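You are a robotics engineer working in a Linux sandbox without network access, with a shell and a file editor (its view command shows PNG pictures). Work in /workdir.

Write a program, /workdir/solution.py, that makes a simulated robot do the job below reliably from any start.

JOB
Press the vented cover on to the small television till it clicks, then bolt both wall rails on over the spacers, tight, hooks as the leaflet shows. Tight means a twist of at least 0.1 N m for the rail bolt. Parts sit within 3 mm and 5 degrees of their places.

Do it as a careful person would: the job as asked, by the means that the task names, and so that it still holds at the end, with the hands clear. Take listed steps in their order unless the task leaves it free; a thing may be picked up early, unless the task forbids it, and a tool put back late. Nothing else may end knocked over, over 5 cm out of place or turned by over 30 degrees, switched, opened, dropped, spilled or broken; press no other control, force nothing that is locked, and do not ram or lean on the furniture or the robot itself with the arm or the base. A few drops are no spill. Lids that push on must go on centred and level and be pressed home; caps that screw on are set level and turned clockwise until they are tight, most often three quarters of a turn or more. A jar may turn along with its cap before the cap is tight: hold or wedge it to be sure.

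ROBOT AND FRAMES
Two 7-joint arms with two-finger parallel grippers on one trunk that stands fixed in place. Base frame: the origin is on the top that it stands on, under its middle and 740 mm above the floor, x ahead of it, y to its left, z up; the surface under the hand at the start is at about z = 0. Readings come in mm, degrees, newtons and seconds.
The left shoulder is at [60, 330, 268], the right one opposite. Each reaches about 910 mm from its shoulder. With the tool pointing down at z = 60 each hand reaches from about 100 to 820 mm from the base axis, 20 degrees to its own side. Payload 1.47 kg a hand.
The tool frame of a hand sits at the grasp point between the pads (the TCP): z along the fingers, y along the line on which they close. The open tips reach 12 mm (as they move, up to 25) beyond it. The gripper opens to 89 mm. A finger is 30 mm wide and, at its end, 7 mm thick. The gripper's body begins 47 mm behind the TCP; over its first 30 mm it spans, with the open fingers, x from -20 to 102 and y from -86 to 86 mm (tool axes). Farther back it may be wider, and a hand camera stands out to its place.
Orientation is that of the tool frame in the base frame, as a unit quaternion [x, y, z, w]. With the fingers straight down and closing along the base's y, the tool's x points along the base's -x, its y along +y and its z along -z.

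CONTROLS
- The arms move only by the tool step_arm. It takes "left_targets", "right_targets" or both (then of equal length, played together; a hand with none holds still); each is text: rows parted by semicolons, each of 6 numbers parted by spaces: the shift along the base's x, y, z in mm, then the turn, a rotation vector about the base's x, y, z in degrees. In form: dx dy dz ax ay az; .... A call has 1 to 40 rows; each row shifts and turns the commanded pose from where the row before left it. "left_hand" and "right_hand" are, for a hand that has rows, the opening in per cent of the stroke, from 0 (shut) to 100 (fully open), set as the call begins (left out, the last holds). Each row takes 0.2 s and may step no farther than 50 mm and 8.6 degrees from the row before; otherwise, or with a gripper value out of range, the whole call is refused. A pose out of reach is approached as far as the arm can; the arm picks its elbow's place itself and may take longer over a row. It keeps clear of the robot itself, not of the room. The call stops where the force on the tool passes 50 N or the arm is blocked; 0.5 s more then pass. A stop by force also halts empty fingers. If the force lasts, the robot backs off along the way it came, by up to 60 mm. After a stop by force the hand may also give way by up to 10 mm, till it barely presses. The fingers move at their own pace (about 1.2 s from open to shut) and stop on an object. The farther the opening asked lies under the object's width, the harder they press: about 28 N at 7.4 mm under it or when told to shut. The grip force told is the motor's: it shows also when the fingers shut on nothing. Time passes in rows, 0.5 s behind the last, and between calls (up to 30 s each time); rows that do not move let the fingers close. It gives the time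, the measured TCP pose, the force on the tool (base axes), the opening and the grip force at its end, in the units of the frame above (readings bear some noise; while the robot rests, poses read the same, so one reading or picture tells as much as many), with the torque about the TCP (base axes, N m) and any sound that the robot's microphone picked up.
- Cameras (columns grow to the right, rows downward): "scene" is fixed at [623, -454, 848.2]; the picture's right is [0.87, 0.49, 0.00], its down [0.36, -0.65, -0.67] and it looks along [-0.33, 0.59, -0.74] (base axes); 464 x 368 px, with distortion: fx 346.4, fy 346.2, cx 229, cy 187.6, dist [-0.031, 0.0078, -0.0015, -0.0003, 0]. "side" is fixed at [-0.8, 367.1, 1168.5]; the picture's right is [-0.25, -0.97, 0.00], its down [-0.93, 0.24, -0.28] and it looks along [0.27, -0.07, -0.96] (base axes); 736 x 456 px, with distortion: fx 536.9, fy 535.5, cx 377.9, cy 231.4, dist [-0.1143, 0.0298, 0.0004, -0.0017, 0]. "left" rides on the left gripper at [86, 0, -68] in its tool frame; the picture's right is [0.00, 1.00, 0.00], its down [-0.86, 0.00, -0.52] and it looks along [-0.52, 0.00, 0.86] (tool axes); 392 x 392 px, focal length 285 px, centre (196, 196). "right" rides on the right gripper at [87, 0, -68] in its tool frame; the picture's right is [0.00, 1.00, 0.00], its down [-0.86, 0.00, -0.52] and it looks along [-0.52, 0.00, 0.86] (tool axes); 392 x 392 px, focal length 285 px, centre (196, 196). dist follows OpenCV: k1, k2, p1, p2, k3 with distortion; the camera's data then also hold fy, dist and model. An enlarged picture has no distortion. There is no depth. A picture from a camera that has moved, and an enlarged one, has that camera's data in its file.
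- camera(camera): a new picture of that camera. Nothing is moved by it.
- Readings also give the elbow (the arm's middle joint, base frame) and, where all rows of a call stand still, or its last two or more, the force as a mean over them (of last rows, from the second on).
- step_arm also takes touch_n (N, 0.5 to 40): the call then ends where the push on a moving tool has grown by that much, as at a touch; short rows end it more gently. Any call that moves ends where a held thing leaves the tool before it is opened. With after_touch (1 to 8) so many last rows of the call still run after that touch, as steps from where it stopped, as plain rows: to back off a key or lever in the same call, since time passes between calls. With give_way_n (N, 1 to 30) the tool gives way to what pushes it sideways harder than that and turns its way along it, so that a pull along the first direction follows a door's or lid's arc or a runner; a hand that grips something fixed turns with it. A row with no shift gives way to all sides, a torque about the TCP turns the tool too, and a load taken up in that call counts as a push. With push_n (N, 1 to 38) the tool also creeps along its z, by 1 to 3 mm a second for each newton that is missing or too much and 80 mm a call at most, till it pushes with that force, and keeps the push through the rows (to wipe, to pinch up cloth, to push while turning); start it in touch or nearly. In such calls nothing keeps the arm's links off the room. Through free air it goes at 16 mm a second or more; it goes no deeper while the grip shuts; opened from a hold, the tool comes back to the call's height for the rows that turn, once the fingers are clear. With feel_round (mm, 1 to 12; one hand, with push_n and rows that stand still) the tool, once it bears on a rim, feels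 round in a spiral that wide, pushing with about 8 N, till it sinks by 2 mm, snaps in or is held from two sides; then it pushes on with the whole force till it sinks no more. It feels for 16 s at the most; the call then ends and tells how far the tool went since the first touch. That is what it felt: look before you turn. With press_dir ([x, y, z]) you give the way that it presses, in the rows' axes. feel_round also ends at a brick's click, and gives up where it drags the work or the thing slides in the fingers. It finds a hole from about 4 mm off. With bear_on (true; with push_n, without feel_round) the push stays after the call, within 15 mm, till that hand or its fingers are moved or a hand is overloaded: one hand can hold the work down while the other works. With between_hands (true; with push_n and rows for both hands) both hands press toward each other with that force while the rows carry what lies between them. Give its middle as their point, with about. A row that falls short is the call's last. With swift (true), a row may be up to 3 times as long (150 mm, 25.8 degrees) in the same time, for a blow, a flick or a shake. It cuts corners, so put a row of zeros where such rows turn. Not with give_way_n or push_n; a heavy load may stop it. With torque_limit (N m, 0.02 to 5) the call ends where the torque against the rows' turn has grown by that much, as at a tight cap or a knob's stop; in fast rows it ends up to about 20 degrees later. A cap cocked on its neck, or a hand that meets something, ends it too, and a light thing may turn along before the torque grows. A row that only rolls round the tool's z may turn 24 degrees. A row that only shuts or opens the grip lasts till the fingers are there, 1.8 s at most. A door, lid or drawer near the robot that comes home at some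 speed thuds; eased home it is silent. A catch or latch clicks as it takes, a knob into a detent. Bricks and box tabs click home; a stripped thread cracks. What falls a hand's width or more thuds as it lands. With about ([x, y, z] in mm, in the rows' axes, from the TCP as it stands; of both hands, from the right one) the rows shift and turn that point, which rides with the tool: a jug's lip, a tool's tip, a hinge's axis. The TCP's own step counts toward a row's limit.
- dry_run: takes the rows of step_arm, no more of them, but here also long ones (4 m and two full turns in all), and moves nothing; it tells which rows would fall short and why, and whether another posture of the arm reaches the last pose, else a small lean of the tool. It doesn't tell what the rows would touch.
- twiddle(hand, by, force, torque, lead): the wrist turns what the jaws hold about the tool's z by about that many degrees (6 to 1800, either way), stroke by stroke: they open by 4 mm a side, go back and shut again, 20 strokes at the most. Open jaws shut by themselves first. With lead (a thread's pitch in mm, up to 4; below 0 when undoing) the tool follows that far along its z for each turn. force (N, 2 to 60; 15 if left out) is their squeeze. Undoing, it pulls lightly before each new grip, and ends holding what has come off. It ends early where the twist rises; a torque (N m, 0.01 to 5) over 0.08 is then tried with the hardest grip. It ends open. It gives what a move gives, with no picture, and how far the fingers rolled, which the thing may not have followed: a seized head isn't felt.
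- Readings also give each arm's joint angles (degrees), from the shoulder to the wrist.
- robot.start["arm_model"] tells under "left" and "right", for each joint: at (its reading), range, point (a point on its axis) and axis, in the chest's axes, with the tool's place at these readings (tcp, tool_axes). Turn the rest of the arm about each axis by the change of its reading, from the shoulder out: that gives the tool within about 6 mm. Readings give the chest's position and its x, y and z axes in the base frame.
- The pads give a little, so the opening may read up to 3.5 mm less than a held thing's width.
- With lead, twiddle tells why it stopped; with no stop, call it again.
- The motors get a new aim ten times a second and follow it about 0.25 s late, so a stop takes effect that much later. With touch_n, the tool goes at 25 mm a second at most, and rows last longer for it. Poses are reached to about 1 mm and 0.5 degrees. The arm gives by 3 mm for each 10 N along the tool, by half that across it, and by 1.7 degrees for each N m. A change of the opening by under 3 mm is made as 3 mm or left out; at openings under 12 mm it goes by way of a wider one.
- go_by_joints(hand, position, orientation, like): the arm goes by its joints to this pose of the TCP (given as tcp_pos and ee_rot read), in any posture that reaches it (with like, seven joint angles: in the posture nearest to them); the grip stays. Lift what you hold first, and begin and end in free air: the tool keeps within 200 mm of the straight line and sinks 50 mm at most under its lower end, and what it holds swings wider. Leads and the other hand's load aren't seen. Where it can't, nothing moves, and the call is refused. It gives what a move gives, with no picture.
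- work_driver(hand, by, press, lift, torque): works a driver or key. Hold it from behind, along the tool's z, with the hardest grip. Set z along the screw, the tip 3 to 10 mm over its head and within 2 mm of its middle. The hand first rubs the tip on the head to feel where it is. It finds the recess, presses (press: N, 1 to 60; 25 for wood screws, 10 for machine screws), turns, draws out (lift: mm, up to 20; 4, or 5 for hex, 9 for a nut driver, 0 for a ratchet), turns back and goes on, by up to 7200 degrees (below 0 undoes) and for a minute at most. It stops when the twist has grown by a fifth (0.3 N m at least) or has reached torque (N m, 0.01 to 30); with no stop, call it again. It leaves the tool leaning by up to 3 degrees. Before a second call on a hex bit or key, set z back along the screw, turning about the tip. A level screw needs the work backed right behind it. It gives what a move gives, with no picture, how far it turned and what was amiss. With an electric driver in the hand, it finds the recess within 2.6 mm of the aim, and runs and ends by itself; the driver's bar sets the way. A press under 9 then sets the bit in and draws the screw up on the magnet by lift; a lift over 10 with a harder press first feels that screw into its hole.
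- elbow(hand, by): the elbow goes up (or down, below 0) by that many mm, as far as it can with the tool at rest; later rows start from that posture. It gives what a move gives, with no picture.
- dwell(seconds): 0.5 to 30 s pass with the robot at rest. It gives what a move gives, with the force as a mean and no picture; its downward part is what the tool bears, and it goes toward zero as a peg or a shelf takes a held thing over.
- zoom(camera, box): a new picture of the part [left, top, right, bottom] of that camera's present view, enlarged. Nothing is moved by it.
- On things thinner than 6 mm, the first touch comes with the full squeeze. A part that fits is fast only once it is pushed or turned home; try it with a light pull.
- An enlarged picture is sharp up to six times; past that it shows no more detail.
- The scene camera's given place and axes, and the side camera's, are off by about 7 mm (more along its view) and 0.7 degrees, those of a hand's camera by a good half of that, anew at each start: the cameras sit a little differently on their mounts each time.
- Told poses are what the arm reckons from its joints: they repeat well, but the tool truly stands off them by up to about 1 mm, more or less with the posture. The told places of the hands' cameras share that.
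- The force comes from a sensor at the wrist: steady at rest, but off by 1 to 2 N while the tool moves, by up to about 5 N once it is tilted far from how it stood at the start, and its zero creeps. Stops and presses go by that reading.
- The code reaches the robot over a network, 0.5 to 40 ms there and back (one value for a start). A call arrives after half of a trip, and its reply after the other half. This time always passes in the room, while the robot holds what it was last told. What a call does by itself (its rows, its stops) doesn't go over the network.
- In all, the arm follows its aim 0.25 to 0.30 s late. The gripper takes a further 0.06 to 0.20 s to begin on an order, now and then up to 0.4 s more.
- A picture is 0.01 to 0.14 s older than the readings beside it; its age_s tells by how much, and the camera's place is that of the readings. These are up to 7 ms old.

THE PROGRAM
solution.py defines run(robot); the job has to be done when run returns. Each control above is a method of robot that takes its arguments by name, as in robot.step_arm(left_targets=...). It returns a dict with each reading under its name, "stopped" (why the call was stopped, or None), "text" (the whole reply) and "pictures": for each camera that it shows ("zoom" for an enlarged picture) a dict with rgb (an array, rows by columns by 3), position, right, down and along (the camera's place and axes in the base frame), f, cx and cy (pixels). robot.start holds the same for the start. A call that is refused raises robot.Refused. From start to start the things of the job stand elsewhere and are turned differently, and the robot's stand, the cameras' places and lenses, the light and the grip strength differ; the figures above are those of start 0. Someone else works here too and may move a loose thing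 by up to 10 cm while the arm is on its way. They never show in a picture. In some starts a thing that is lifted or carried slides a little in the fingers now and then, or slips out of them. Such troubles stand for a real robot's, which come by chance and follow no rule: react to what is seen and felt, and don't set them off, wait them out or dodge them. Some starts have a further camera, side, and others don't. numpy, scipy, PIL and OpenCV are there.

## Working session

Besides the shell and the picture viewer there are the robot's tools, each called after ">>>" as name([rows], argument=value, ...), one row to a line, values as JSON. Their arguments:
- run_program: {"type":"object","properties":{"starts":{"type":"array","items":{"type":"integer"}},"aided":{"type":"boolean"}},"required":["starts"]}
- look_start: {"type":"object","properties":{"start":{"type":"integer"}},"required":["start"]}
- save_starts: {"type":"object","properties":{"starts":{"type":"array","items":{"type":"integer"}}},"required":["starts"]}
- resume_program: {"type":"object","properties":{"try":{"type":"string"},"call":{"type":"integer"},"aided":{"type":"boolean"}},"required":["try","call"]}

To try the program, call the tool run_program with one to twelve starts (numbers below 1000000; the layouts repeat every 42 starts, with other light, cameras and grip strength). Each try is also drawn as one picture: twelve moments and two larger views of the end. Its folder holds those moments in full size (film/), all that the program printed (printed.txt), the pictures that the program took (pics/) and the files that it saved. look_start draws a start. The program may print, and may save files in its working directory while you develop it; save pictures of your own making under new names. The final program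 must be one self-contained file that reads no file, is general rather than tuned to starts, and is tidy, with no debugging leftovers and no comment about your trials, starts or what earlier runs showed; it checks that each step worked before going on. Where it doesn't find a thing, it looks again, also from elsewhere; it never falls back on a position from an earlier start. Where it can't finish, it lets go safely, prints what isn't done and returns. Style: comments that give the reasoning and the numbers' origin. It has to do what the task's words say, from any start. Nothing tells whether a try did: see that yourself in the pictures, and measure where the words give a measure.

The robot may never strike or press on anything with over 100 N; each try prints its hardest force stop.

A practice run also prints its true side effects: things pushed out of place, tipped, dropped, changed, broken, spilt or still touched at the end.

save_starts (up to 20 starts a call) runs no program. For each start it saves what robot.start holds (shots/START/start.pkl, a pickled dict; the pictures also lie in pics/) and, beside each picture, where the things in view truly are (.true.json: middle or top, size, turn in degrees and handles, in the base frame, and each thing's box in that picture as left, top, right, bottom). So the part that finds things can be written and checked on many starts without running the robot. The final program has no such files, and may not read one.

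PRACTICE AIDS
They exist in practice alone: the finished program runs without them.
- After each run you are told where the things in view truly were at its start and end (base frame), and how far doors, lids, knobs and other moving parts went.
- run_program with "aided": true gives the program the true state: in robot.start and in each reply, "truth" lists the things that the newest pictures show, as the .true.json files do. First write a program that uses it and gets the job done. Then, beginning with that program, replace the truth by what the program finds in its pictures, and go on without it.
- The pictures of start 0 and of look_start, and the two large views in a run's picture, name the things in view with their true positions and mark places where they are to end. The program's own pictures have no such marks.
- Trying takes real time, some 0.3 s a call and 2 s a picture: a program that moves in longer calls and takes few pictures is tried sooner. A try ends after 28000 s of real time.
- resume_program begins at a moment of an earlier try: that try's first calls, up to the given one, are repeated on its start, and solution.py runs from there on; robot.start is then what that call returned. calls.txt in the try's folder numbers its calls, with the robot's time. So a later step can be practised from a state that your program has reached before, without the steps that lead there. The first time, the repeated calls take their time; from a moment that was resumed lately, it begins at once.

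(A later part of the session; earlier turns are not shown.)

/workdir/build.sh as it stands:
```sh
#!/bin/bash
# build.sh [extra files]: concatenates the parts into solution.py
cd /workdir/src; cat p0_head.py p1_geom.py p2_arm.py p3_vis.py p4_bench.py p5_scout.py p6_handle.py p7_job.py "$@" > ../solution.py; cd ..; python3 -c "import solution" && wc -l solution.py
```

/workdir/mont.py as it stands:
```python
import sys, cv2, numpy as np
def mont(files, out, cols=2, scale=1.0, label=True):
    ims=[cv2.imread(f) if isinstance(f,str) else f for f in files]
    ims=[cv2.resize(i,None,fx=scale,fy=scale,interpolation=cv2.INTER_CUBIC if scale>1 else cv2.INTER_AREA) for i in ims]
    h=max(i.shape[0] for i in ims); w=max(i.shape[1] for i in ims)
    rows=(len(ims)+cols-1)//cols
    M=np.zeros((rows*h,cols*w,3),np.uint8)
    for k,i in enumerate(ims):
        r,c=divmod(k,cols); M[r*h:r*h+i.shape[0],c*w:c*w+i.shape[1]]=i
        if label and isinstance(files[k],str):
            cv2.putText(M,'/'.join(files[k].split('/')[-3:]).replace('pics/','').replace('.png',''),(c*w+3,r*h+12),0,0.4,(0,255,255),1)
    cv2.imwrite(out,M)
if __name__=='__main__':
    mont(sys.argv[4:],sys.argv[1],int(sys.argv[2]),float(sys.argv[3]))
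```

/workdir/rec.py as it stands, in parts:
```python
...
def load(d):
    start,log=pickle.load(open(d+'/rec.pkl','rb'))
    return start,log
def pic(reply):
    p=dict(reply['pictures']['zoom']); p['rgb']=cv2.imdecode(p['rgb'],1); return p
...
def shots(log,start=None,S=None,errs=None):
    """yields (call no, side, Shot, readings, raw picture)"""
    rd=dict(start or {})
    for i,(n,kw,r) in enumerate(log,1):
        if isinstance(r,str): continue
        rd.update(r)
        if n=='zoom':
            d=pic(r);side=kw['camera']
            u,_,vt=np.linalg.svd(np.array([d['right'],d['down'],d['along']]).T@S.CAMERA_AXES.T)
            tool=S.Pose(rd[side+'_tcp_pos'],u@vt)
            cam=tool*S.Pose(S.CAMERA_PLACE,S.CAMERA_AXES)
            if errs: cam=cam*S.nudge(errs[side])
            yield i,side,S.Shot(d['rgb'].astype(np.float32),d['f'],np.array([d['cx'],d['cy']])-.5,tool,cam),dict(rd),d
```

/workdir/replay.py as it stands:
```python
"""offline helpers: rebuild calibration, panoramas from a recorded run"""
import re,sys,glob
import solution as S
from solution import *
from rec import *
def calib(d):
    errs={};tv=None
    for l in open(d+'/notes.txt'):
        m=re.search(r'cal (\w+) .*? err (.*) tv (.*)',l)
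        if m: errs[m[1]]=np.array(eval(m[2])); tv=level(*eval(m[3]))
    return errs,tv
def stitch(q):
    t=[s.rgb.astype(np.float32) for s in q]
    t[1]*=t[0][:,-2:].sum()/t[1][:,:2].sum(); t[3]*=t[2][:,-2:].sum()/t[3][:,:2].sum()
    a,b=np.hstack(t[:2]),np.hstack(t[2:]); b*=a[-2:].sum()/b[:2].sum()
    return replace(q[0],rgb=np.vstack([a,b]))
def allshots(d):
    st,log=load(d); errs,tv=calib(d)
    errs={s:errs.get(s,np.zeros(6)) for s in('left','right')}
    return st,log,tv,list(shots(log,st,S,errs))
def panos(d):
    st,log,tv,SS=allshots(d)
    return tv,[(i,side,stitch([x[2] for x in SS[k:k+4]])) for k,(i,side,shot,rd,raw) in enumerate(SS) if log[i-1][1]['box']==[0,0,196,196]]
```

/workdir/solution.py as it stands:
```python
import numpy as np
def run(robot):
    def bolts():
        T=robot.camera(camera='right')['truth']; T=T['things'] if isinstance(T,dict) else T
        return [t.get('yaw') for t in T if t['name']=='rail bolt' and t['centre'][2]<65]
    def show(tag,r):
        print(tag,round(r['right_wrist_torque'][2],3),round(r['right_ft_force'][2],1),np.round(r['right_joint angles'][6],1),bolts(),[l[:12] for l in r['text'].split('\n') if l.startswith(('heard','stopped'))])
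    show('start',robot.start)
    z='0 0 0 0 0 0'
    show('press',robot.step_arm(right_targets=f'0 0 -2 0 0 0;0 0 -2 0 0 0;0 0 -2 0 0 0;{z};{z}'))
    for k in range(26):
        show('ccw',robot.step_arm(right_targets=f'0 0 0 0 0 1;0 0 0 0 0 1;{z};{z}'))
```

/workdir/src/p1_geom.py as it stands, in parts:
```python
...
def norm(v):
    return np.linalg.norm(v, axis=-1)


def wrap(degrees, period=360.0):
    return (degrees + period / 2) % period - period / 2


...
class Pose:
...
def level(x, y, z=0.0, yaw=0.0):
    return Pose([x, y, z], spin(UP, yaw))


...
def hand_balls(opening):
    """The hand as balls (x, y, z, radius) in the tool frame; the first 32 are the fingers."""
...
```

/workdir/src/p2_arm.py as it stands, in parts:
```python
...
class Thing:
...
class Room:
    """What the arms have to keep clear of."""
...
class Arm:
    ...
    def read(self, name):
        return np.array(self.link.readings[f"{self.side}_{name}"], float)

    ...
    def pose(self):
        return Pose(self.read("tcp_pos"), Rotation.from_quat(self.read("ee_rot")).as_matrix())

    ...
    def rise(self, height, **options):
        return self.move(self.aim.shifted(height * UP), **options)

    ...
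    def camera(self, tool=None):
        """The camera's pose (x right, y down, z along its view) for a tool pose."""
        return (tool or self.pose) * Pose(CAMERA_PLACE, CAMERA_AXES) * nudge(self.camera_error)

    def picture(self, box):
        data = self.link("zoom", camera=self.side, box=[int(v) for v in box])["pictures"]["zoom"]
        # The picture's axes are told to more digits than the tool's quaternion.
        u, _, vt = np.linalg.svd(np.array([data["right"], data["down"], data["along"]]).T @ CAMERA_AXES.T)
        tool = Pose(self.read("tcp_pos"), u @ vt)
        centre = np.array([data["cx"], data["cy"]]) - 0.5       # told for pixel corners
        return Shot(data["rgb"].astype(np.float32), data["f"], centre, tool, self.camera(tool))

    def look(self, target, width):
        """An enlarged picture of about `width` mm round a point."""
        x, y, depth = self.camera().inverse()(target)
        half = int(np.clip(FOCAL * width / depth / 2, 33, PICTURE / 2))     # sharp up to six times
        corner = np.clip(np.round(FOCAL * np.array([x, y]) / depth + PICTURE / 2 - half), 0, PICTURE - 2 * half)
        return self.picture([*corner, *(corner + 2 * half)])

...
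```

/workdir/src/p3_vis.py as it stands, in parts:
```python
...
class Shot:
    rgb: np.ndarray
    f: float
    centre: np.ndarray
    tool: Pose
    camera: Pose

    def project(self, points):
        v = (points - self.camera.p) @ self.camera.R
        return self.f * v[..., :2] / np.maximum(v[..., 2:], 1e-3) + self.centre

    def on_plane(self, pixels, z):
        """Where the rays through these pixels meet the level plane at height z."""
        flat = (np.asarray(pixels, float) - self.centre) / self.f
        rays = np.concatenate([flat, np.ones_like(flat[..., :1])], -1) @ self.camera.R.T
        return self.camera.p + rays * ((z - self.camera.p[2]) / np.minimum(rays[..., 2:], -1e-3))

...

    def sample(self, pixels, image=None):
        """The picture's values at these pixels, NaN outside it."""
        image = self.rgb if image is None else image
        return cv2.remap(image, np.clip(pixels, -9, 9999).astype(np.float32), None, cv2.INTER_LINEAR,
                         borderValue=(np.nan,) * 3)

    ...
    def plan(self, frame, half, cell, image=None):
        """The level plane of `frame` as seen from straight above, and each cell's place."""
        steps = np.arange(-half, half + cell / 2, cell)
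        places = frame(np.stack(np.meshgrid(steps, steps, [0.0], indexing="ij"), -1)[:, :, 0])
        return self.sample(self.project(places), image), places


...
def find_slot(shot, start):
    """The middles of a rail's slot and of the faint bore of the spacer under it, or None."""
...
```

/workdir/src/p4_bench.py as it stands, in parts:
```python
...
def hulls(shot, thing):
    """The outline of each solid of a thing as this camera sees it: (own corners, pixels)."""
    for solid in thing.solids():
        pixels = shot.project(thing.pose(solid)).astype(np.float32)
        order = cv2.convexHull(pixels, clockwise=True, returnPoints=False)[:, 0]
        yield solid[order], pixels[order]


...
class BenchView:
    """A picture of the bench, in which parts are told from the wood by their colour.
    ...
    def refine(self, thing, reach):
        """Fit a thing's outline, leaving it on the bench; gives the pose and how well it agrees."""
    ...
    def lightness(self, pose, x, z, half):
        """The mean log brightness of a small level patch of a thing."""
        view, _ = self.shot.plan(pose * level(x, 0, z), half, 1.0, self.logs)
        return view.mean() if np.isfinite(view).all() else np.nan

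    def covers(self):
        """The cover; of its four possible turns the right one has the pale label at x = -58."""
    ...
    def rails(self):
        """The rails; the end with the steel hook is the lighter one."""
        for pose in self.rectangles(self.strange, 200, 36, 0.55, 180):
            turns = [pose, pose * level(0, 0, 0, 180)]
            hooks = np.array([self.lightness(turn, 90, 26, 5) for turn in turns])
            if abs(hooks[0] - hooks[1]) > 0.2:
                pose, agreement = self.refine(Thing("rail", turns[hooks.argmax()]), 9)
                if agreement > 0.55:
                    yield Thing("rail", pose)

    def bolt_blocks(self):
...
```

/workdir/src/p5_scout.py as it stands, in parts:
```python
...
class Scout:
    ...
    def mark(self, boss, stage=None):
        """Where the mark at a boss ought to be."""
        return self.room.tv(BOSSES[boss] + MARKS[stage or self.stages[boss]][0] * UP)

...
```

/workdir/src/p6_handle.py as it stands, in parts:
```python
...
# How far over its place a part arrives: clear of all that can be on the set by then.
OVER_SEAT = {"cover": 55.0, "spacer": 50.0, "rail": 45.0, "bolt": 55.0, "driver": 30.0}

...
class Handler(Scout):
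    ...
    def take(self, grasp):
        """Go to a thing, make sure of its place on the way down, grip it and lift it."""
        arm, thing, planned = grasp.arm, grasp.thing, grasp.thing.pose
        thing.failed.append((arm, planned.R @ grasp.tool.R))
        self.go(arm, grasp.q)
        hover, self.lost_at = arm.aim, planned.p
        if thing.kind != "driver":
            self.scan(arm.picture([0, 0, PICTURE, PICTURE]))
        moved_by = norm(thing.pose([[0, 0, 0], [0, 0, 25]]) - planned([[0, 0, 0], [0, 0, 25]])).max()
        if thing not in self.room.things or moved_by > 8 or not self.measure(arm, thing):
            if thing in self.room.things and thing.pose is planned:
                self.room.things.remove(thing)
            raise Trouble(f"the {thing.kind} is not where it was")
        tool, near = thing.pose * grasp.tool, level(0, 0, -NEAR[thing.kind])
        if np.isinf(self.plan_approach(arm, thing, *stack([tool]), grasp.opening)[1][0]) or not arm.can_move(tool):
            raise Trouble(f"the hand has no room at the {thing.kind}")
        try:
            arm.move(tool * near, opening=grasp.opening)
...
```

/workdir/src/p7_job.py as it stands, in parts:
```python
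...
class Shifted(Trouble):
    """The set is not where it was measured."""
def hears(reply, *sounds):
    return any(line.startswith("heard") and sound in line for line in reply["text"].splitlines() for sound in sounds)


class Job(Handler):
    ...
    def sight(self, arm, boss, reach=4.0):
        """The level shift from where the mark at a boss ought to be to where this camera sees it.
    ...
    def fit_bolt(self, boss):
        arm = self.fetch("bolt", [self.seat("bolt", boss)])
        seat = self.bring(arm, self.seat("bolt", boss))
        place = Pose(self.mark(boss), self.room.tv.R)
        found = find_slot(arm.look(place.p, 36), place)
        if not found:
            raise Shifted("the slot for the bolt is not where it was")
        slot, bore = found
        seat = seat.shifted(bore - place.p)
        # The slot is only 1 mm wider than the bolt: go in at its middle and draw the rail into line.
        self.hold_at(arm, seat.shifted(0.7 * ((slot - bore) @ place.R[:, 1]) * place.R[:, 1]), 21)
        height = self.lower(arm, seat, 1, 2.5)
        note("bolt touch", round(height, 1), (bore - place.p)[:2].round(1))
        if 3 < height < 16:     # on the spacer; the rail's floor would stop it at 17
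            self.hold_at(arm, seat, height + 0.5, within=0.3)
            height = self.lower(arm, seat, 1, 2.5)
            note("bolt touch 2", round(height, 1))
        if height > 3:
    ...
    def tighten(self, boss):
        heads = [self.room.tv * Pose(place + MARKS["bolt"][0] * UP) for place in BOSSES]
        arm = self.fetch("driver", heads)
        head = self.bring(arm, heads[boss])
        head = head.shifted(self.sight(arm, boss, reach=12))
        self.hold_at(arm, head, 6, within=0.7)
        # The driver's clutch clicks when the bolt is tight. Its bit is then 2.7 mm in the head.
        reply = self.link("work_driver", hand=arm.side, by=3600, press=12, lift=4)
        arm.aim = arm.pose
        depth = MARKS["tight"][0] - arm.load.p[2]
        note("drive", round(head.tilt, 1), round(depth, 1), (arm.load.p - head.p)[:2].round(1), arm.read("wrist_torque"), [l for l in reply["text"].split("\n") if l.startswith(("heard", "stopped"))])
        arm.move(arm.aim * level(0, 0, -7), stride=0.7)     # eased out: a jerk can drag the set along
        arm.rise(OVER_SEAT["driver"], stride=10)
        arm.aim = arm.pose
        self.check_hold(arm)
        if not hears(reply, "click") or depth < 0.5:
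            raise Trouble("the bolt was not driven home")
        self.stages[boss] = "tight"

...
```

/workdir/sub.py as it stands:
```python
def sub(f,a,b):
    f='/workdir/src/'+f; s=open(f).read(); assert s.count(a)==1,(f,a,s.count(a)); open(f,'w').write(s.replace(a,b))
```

```bash
cd /workdir
python3 - <<'E'
from sub import sub
sub('p4_bench.py','''self.refine(Thing("rail", turns[hooks.argmax()]), 9)''','''self.refine(Thing("rail", turns[hooks.argmax()]), 21)''')
sub('p7_job.py','''        place = Pose(self.mark(boss), self.room.tv.R)
        found = find_slot(arm.look(place.p, 36), place)
        if not found:
            raise Shifted("the slot for''','''        place = Pose(self.mark(boss), self.room.tv.R)
        eye = arm.camera().p - place.p
        if eye[2] < 1.3 * norm(eye[:2]):    # the rail's hook hides the slot from a lower camera
            arm.rise(1.3 * norm(eye[:2]) - eye[2])
        found = find_slot(arm.look(place.p, 36), place)
        if not found:
            raise Shifted("the slot for''')
sub('p6_handle.py','''"rail": 45.0, "bolt": 55.0''','''"rail": 60.0, "bolt": 55.0''')
sub('p7_job.py','''        if not hears(reply, "click") or depth < 0.5:''','''        if "twist has grown" not in reply["text"] or depth < 0.5:''')
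E
./build.sh dev.py
cat > /tmp/c3.py <<'E'
import sys,glob,re; sys.path.insert(0,'/workdir')
from replay import *
import solution as S
# rails seen in every full view vs truth
for d in sorted(glob.glob('runs/021_start*')):
    if d.endswith('118'): continue
    st,log,tv,SS=allshots(d)
    room=Room(); room.tv=tv
    out=[]
    for i,side,shot,rd,raw in SS:
        if log[i-1][1]['box']!=[0,0,392,392] or i<40 or rd[side+'_opening']<80 and rd[side+'_finger_force']>5: continue
        v=BenchView(shot,room)
        for t in v.rails(): out.append((i,*t.pose.p[:2].round(0).astype(int).tolist(),round(t.pose.yaw)))
    print(d[-3:],out)
E
python3 /tmp/c3.py
```

```text
1864 solution.py
112 [(199, 254, -260, -178), (216, 97, -55, -88), (247, 341, -267, -177), (253, 341, -267, -177), (255, 341, -267, -177)]
113 [(190, 179, -119, -9), (217, 262, -193, -179)]
114 [(199, 296, -86, -178)]
115 [(217, 364, -93, 2), (221, 364, -93, -178), (250, 429, -309, 155)]
116 [(176, 334, -267, 2), (176, 299, -354, 179), (180, 333, -267, 2), (207, 299, -351, 179)]
117 [(215, 337, -562, 179), (219, 336, -562, -1)]
119 [(191, 140, 110, -78), (195, 140, 110, -78), (219, 183, -167, 21), (223, 183, -167, -159)]
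120 [(221, 269, -554, 180), (221, 316, -486, 2), (225, 269, -554, 180)]
121 [(240, 323, -146, 179), (240, 328, -78, 6), (280, 323, -145, 179), (284, 324, -145, 179)]
122 [(193, 330, -479, 2), (226, 50, -574, 90), (230, 51, -574, 90)]
123 [(220, 79, -187, 47), (227, 138, -216, 48), (229, 137, -216, 48)]
```

```bash
cd /workdir && python3 - <<'E'
from sub import sub
sub('p3_vis.py','''    tool: Pose
    camera: Pose

''','''    tool: Pose
    camera: Pose
    opening: float

''')
sub('p3_vis.py','''    def sample(self, pixels, image=None):''','''    def is_behind_finger(self, point):
        fingers, ray = hand_balls(self.opening)[:40], point - self.camera.p
        return (norm(np.cross(self.tool(fingers[:, :3]) - self.camera.p, ray / norm(ray))) < fingers[:, 3] + 4).any()

    def sample(self, pixels, image=None):''')
sub('p2_arm.py','''centre, tool, self.camera(tool))''','''centre, tool, self.camera(tool), self.opening)''')
sub('p4_bench.py','''        """The mean log brightness of a small level patch of a thing."""
        view, _ = self.shot.plan(pose * level(x, 0, z), half, 1.0, self.logs)
        return view.mean() if np.isfinite(view).all() else np.nan''','''        """The mean log brightness of a small level patch of a thing; NaN where it is out of sight."""
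        view, _ = self.shot.plan(pose * level(x, 0, z), half, 1.0, self.logs)
        return np.nan if self.shot.is_behind_finger(pose([x, 0, z])) else view.mean()''')
sub('p6_handle.py','''        moved_by = norm(thing.pose([[0, 0, 0], [0, 0, 25]]) - planned([[0, 0, 0], [0, 0, 25]])).max()
''','''        moved_by = norm(thing.pose(25 * np.eye(3)) - planned(25 * np.eye(3))).max()
''')
s=open('rec.py').read().replace("tool,cam),dict(rd),d","tool,cam,rd[side+'_opening']),dict(rd),d"); open('rec.py','w').write(s)
E
./build.sh dev.py; python3 /tmp/c3.py
```

```text
1869 solution.py
112 [(199, 254, -260, -178), (216, 97, -55, -88), (247, 341, -267, -177), (253, 341, -267, -177), (255, 341, -267, -177)]
113 [(190, 179, -119, -9), (217, 262, -193, -179)]
114 [(199, 296, -86, -178)]
115 [(217, 364, -93, 2), (221, 364, -93, -178), (250, 429, -309, 155)]
116 [(176, 334, -267, 2), (180, 333, -267, 2), (207, 299, -351, 179)]
117 [(215, 337, -562, 179), (219, 336, -562, -1)]
119 [(191, 140, 110, -78), (195, 140, 110, -78), (219, 183, -167, 21), (223, 183, -167, -159)]
120 [(221, 269, -554, 180), (225, 269, -554, 180)]
121 [(240, 328, -78, 6), (280, 323, -145, 179), (284, 324, -145, 179)]
122 [(193, 330, -479, 2), (226, 50, -574, 90), (230, 51, -574, 90)]
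123 [(220, 79, -187, 47), (229, 137, -216, 48)]
```

```bash
cd /workdir && python3 - <<'E'
from rec import *
from mont import mont
ims=[]
for d,sel in (('115',[217,221]),('117',[215,219]),('119',[219,223]),('120',[221,225])):
    st,log=load('runs/021_start'+d)
    for i in sel:
        n,kw,r=log[i-1]
        im=pic(r)['rgb'][...,::-1].copy(); cv2.putText(im,f"{d}:{i}",(3,14),0,0.5,(0,255,255),1); ims.append(im)
mont(ims,'v/a.png',4,0.8)
E
```

```text
(no output)
```

View /workdir/v/a.png

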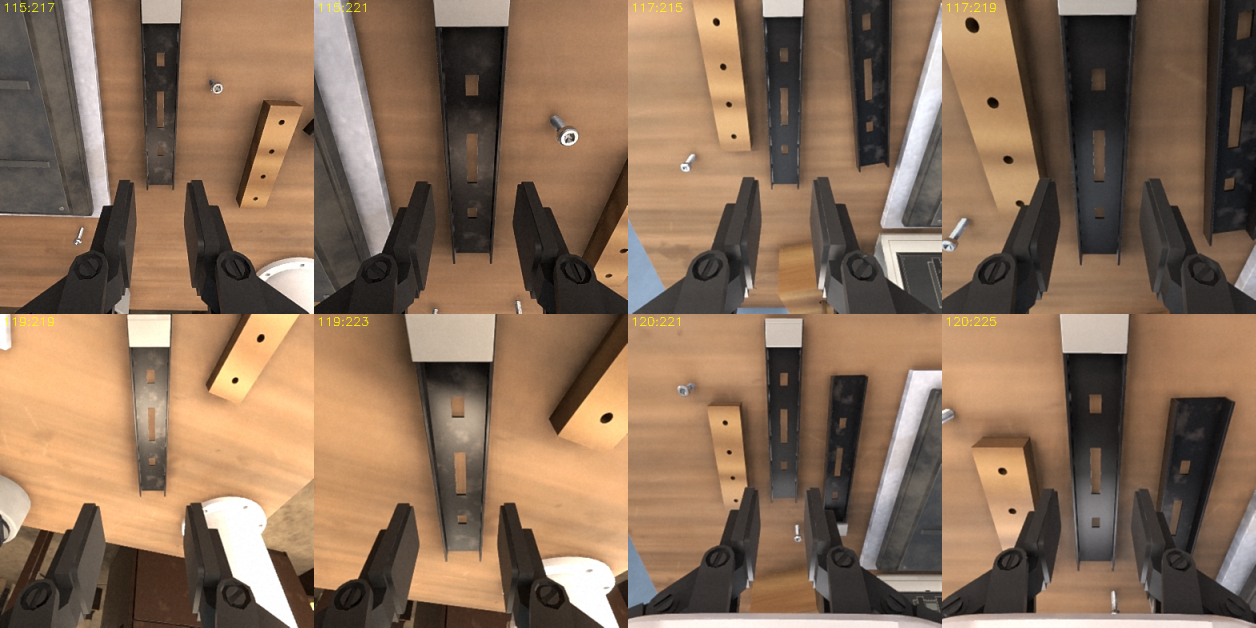

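```bash
cd /workdir && cat > /tmp/c4.py <<'E'
import sys,glob,re; sys.path.insert(0,'/workdir')
from replay import *
from multiprocessing import Pool
def one(d):
    st,log,tv,SS=allshots(d)
    room=Room(); room.tv=tv
    out=[]
    for k,(i,side,shot,rd,raw) in enumerate(SS):
        box=log[i-1][1]['box']
        if box==[0,0,196,196]: shot=stitch([x[2] for x in SS[k:k+4]])
        elif box!=[0,0,392,392] or i<40 or rd[side+'_opening']<80 and rd[side+'_finger_force']>5: continue
        v=BenchView(shot,room)
        for t in [*v.rails(),*v.covers()]:
            for c in out:
                if norm(c[0].pose.p-t.pose.p)<30: c.append(t); break
            else: out.append([t])
    n=sum(map(len,out)); bad=[[(*t.pose.p[:2].round(0).astype(int).tolist(),round(t.pose.yaw)) for t in c] for c in out if any(abs(wrap(t.pose.yaw-c[0].pose.yaw))>6 or norm(t.pose.p-c[0].pose.p)>6 for t in c)]
    return d[-3:],n,len(out),bad
if __name__=='__main__':
    with Pool(2) as p:
        R=p.map(one,[d for a in sys.argv[1:] for d in sorted(glob.glob(a)) if not d.endswith('021_start118')])
    print('detections',sum(r[1] for r in R),'clusters',sum(r[2] for r in R),[r[2] for r in R])
    for r in R:
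        if r[3]: print(r)
E
export OMP_NUM_THREADS=1; time python3 /tmp/c4.py 'runs/02[01]_*'
python3 - <<'E'
from sub import sub
sub('p4_bench.py','''        """The mean log brightness of a small level patch of a thing; NaN where it is out of sight."""
        view, _ = self.shot.plan(pose * level(x, 0, z), half, 1.0, self.logs)
''','''        """The mean log brightness of a small level patch of a thing; NaN where it is out of sight.

        Wood counts as black, so that the bench beyond a part is not taken for a label or a hook.
        """
        view, _ = self.shot.plan(pose * level(x, 0, z), half, 1.0, self.logs * (self.strange[..., None] > 0.35))
''')
sub('p4_bench.py','''            turns = [pose, pose * level(0, 0, 0, 180)]
            hooks = np.array([self.lightness(turn, 90, 26, 5) for turn in turns])
            if abs(hooks[0] - hooks[1]) > 0.2:
                pose, agreement = self.refine(Thing("rail", turns[hooks.argmax()]), 21)
                if agreement > 0.55:
                    yield Thing("rail", pose)
''','''            fits = [self.refine(Thing("rail", pose * level(0, 0, 0, yaw)), 21) for yaw in (0, 180)]
            hooks = np.array([self.lightness(turn, 90, 26, 5) for turn, _ in fits])
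            pose, agreement = fits[hooks.argmax()]
            if abs(hooks[0] - hooks[1]) > 0.2 and agreement > 0.55:
                yield Thing("rail", pose)
''')
E
./build.sh dev.py; time python3 /tmp/c4.py 'runs/02[01]_*'
```

```text
detections 133 clusters 49 [3, 4, 3, 3, 5, 3, 3, 3, 3, 3, 3, 3, 3, 3, 4]
('114', 6, 3, [[(297, -86, 1), (297, -85, 2), (296, -86, -178)]])
('115', 14, 3, [[(365, -94, 2), (365, -93, 2), (364, -94, 2), (364, -91, 2), (364, -93, 2), (364, -93, -178)]])
('117', 9, 3, [[(336, -560, 179), (336, -560, 179), (337, -562, 179), (336, -562, -1)]])
('119', 8, 3, [[(182, -165, 21), (183, -167, 21), (183, -167, -159)]])
1871 solution.py
detections 125 clusters 50 [3, 4, 3, 4, 4, 3, 3, 3, 3, 3, 3, 3, 3, 4, 4]
('112', 12, 4, [[(254, -260, -178), (254, -258, -178), (254, -260, -178), (257, -268, 3)]])
real	1m44.490s
user	2m47.565s
sys	0m3.702s

real	2m5.127s
user	3m30.029s
sys	0m3.651s
```

```bash
cd /workdir && cat > /tmp/c5.py <<'E'
import sys,glob,re; sys.path.insert(0,'/workdir')
from replay import *
from mont import mont
ims=[]
for d in sys.argv[1:]:
    st,log,tv,SS=allshots(d)
    room=Room(); room.tv=tv
    for k,(i,side,shot,rd,raw) in enumerate(SS):
        box=log[i-1][1]['box']
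        if box==[0,0,196,196]: shot=stitch([x[2] for x in SS[k:k+4]])
        elif box!=[0,0,392,392] or i<40 or rd[side+'_opening']<80 and rd[side+'_finger_force']>5: continue
        v=BenchView(shot,room)
        T=[*v.rails()]
        if not T: continue
        im=shot.rgb[...,::-1].clip(0,255).astype(np.uint8).copy()
        for t in T:
            for _,px in hulls(shot,t): cv2.polylines(im,[px.astype(np.int32)],True,(0,255,0),1)
            print(d[-3:],i,t.pose.p[:2].round(),round(t.pose.yaw),round(v.refine(t,3)[1],2))
        im=cv2.resize(im,(392,392),interpolation=cv2.INTER_AREA); cv2.putText(im,f"{d[-3:]}:{i}",(3,14),0,0.5,(0,255,255),1); ims.append(im)
mont(ims,'v/a.png',6,0.6)
E
python3 /tmp/c5.py runs/021_start112 runs/020_start111
```

```text
112 54 [ 254. -260.] -178 0.99
112 54 [ 95. -18.] -88 0.93
112 66 [ 254. -258.] -178 0.98
112 199 [ 254. -260.] -178 0.98
112 203 [ 257. -268.] 3 0.59
112 242 [ 341. -267.] -177 0.99
112 247 [ 341. -267.] -177 0.96
112 253 [ 341. -267.] -177 0.99
112 255 [ 341. -267.] -177 0.96
111 53 [ 298. -409.] -152 0.81
111 53 [ 152. -211.] -12 0.99
111 67 [ 297. -406.] -152 0.99
```

View /workdir/v/a.png

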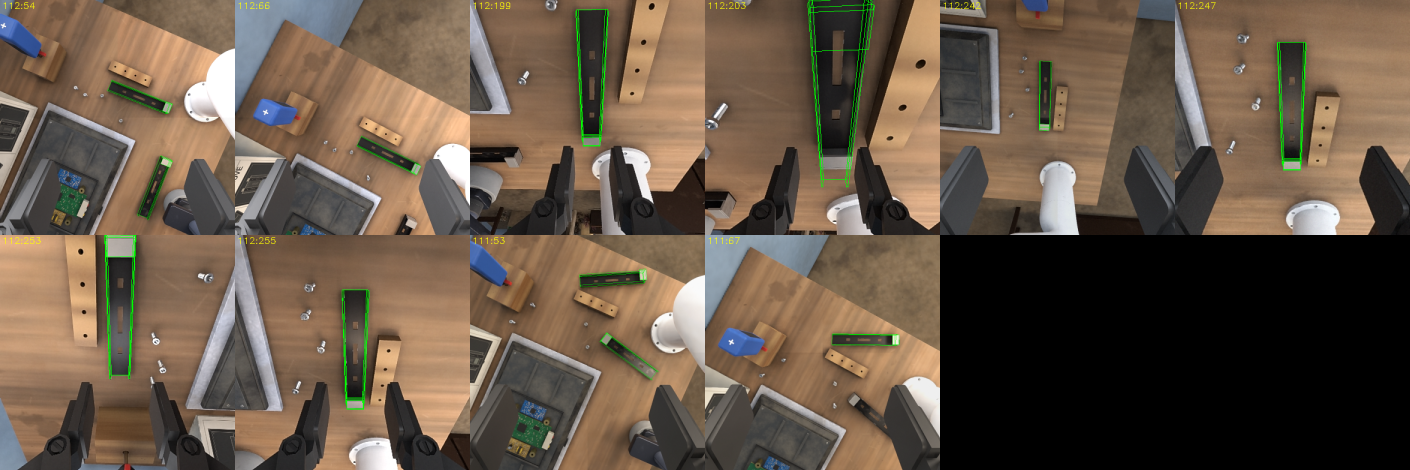

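```bash
cd /workdir && python3 - <<'E'
from sub import sub
sub('p4_bench.py','''> 0.2 and agreement > 0.55:''','''> 0.2 and agreement > 0.7:''')
E
./build.sh dev.py
```

```text
1871 solution.py
```

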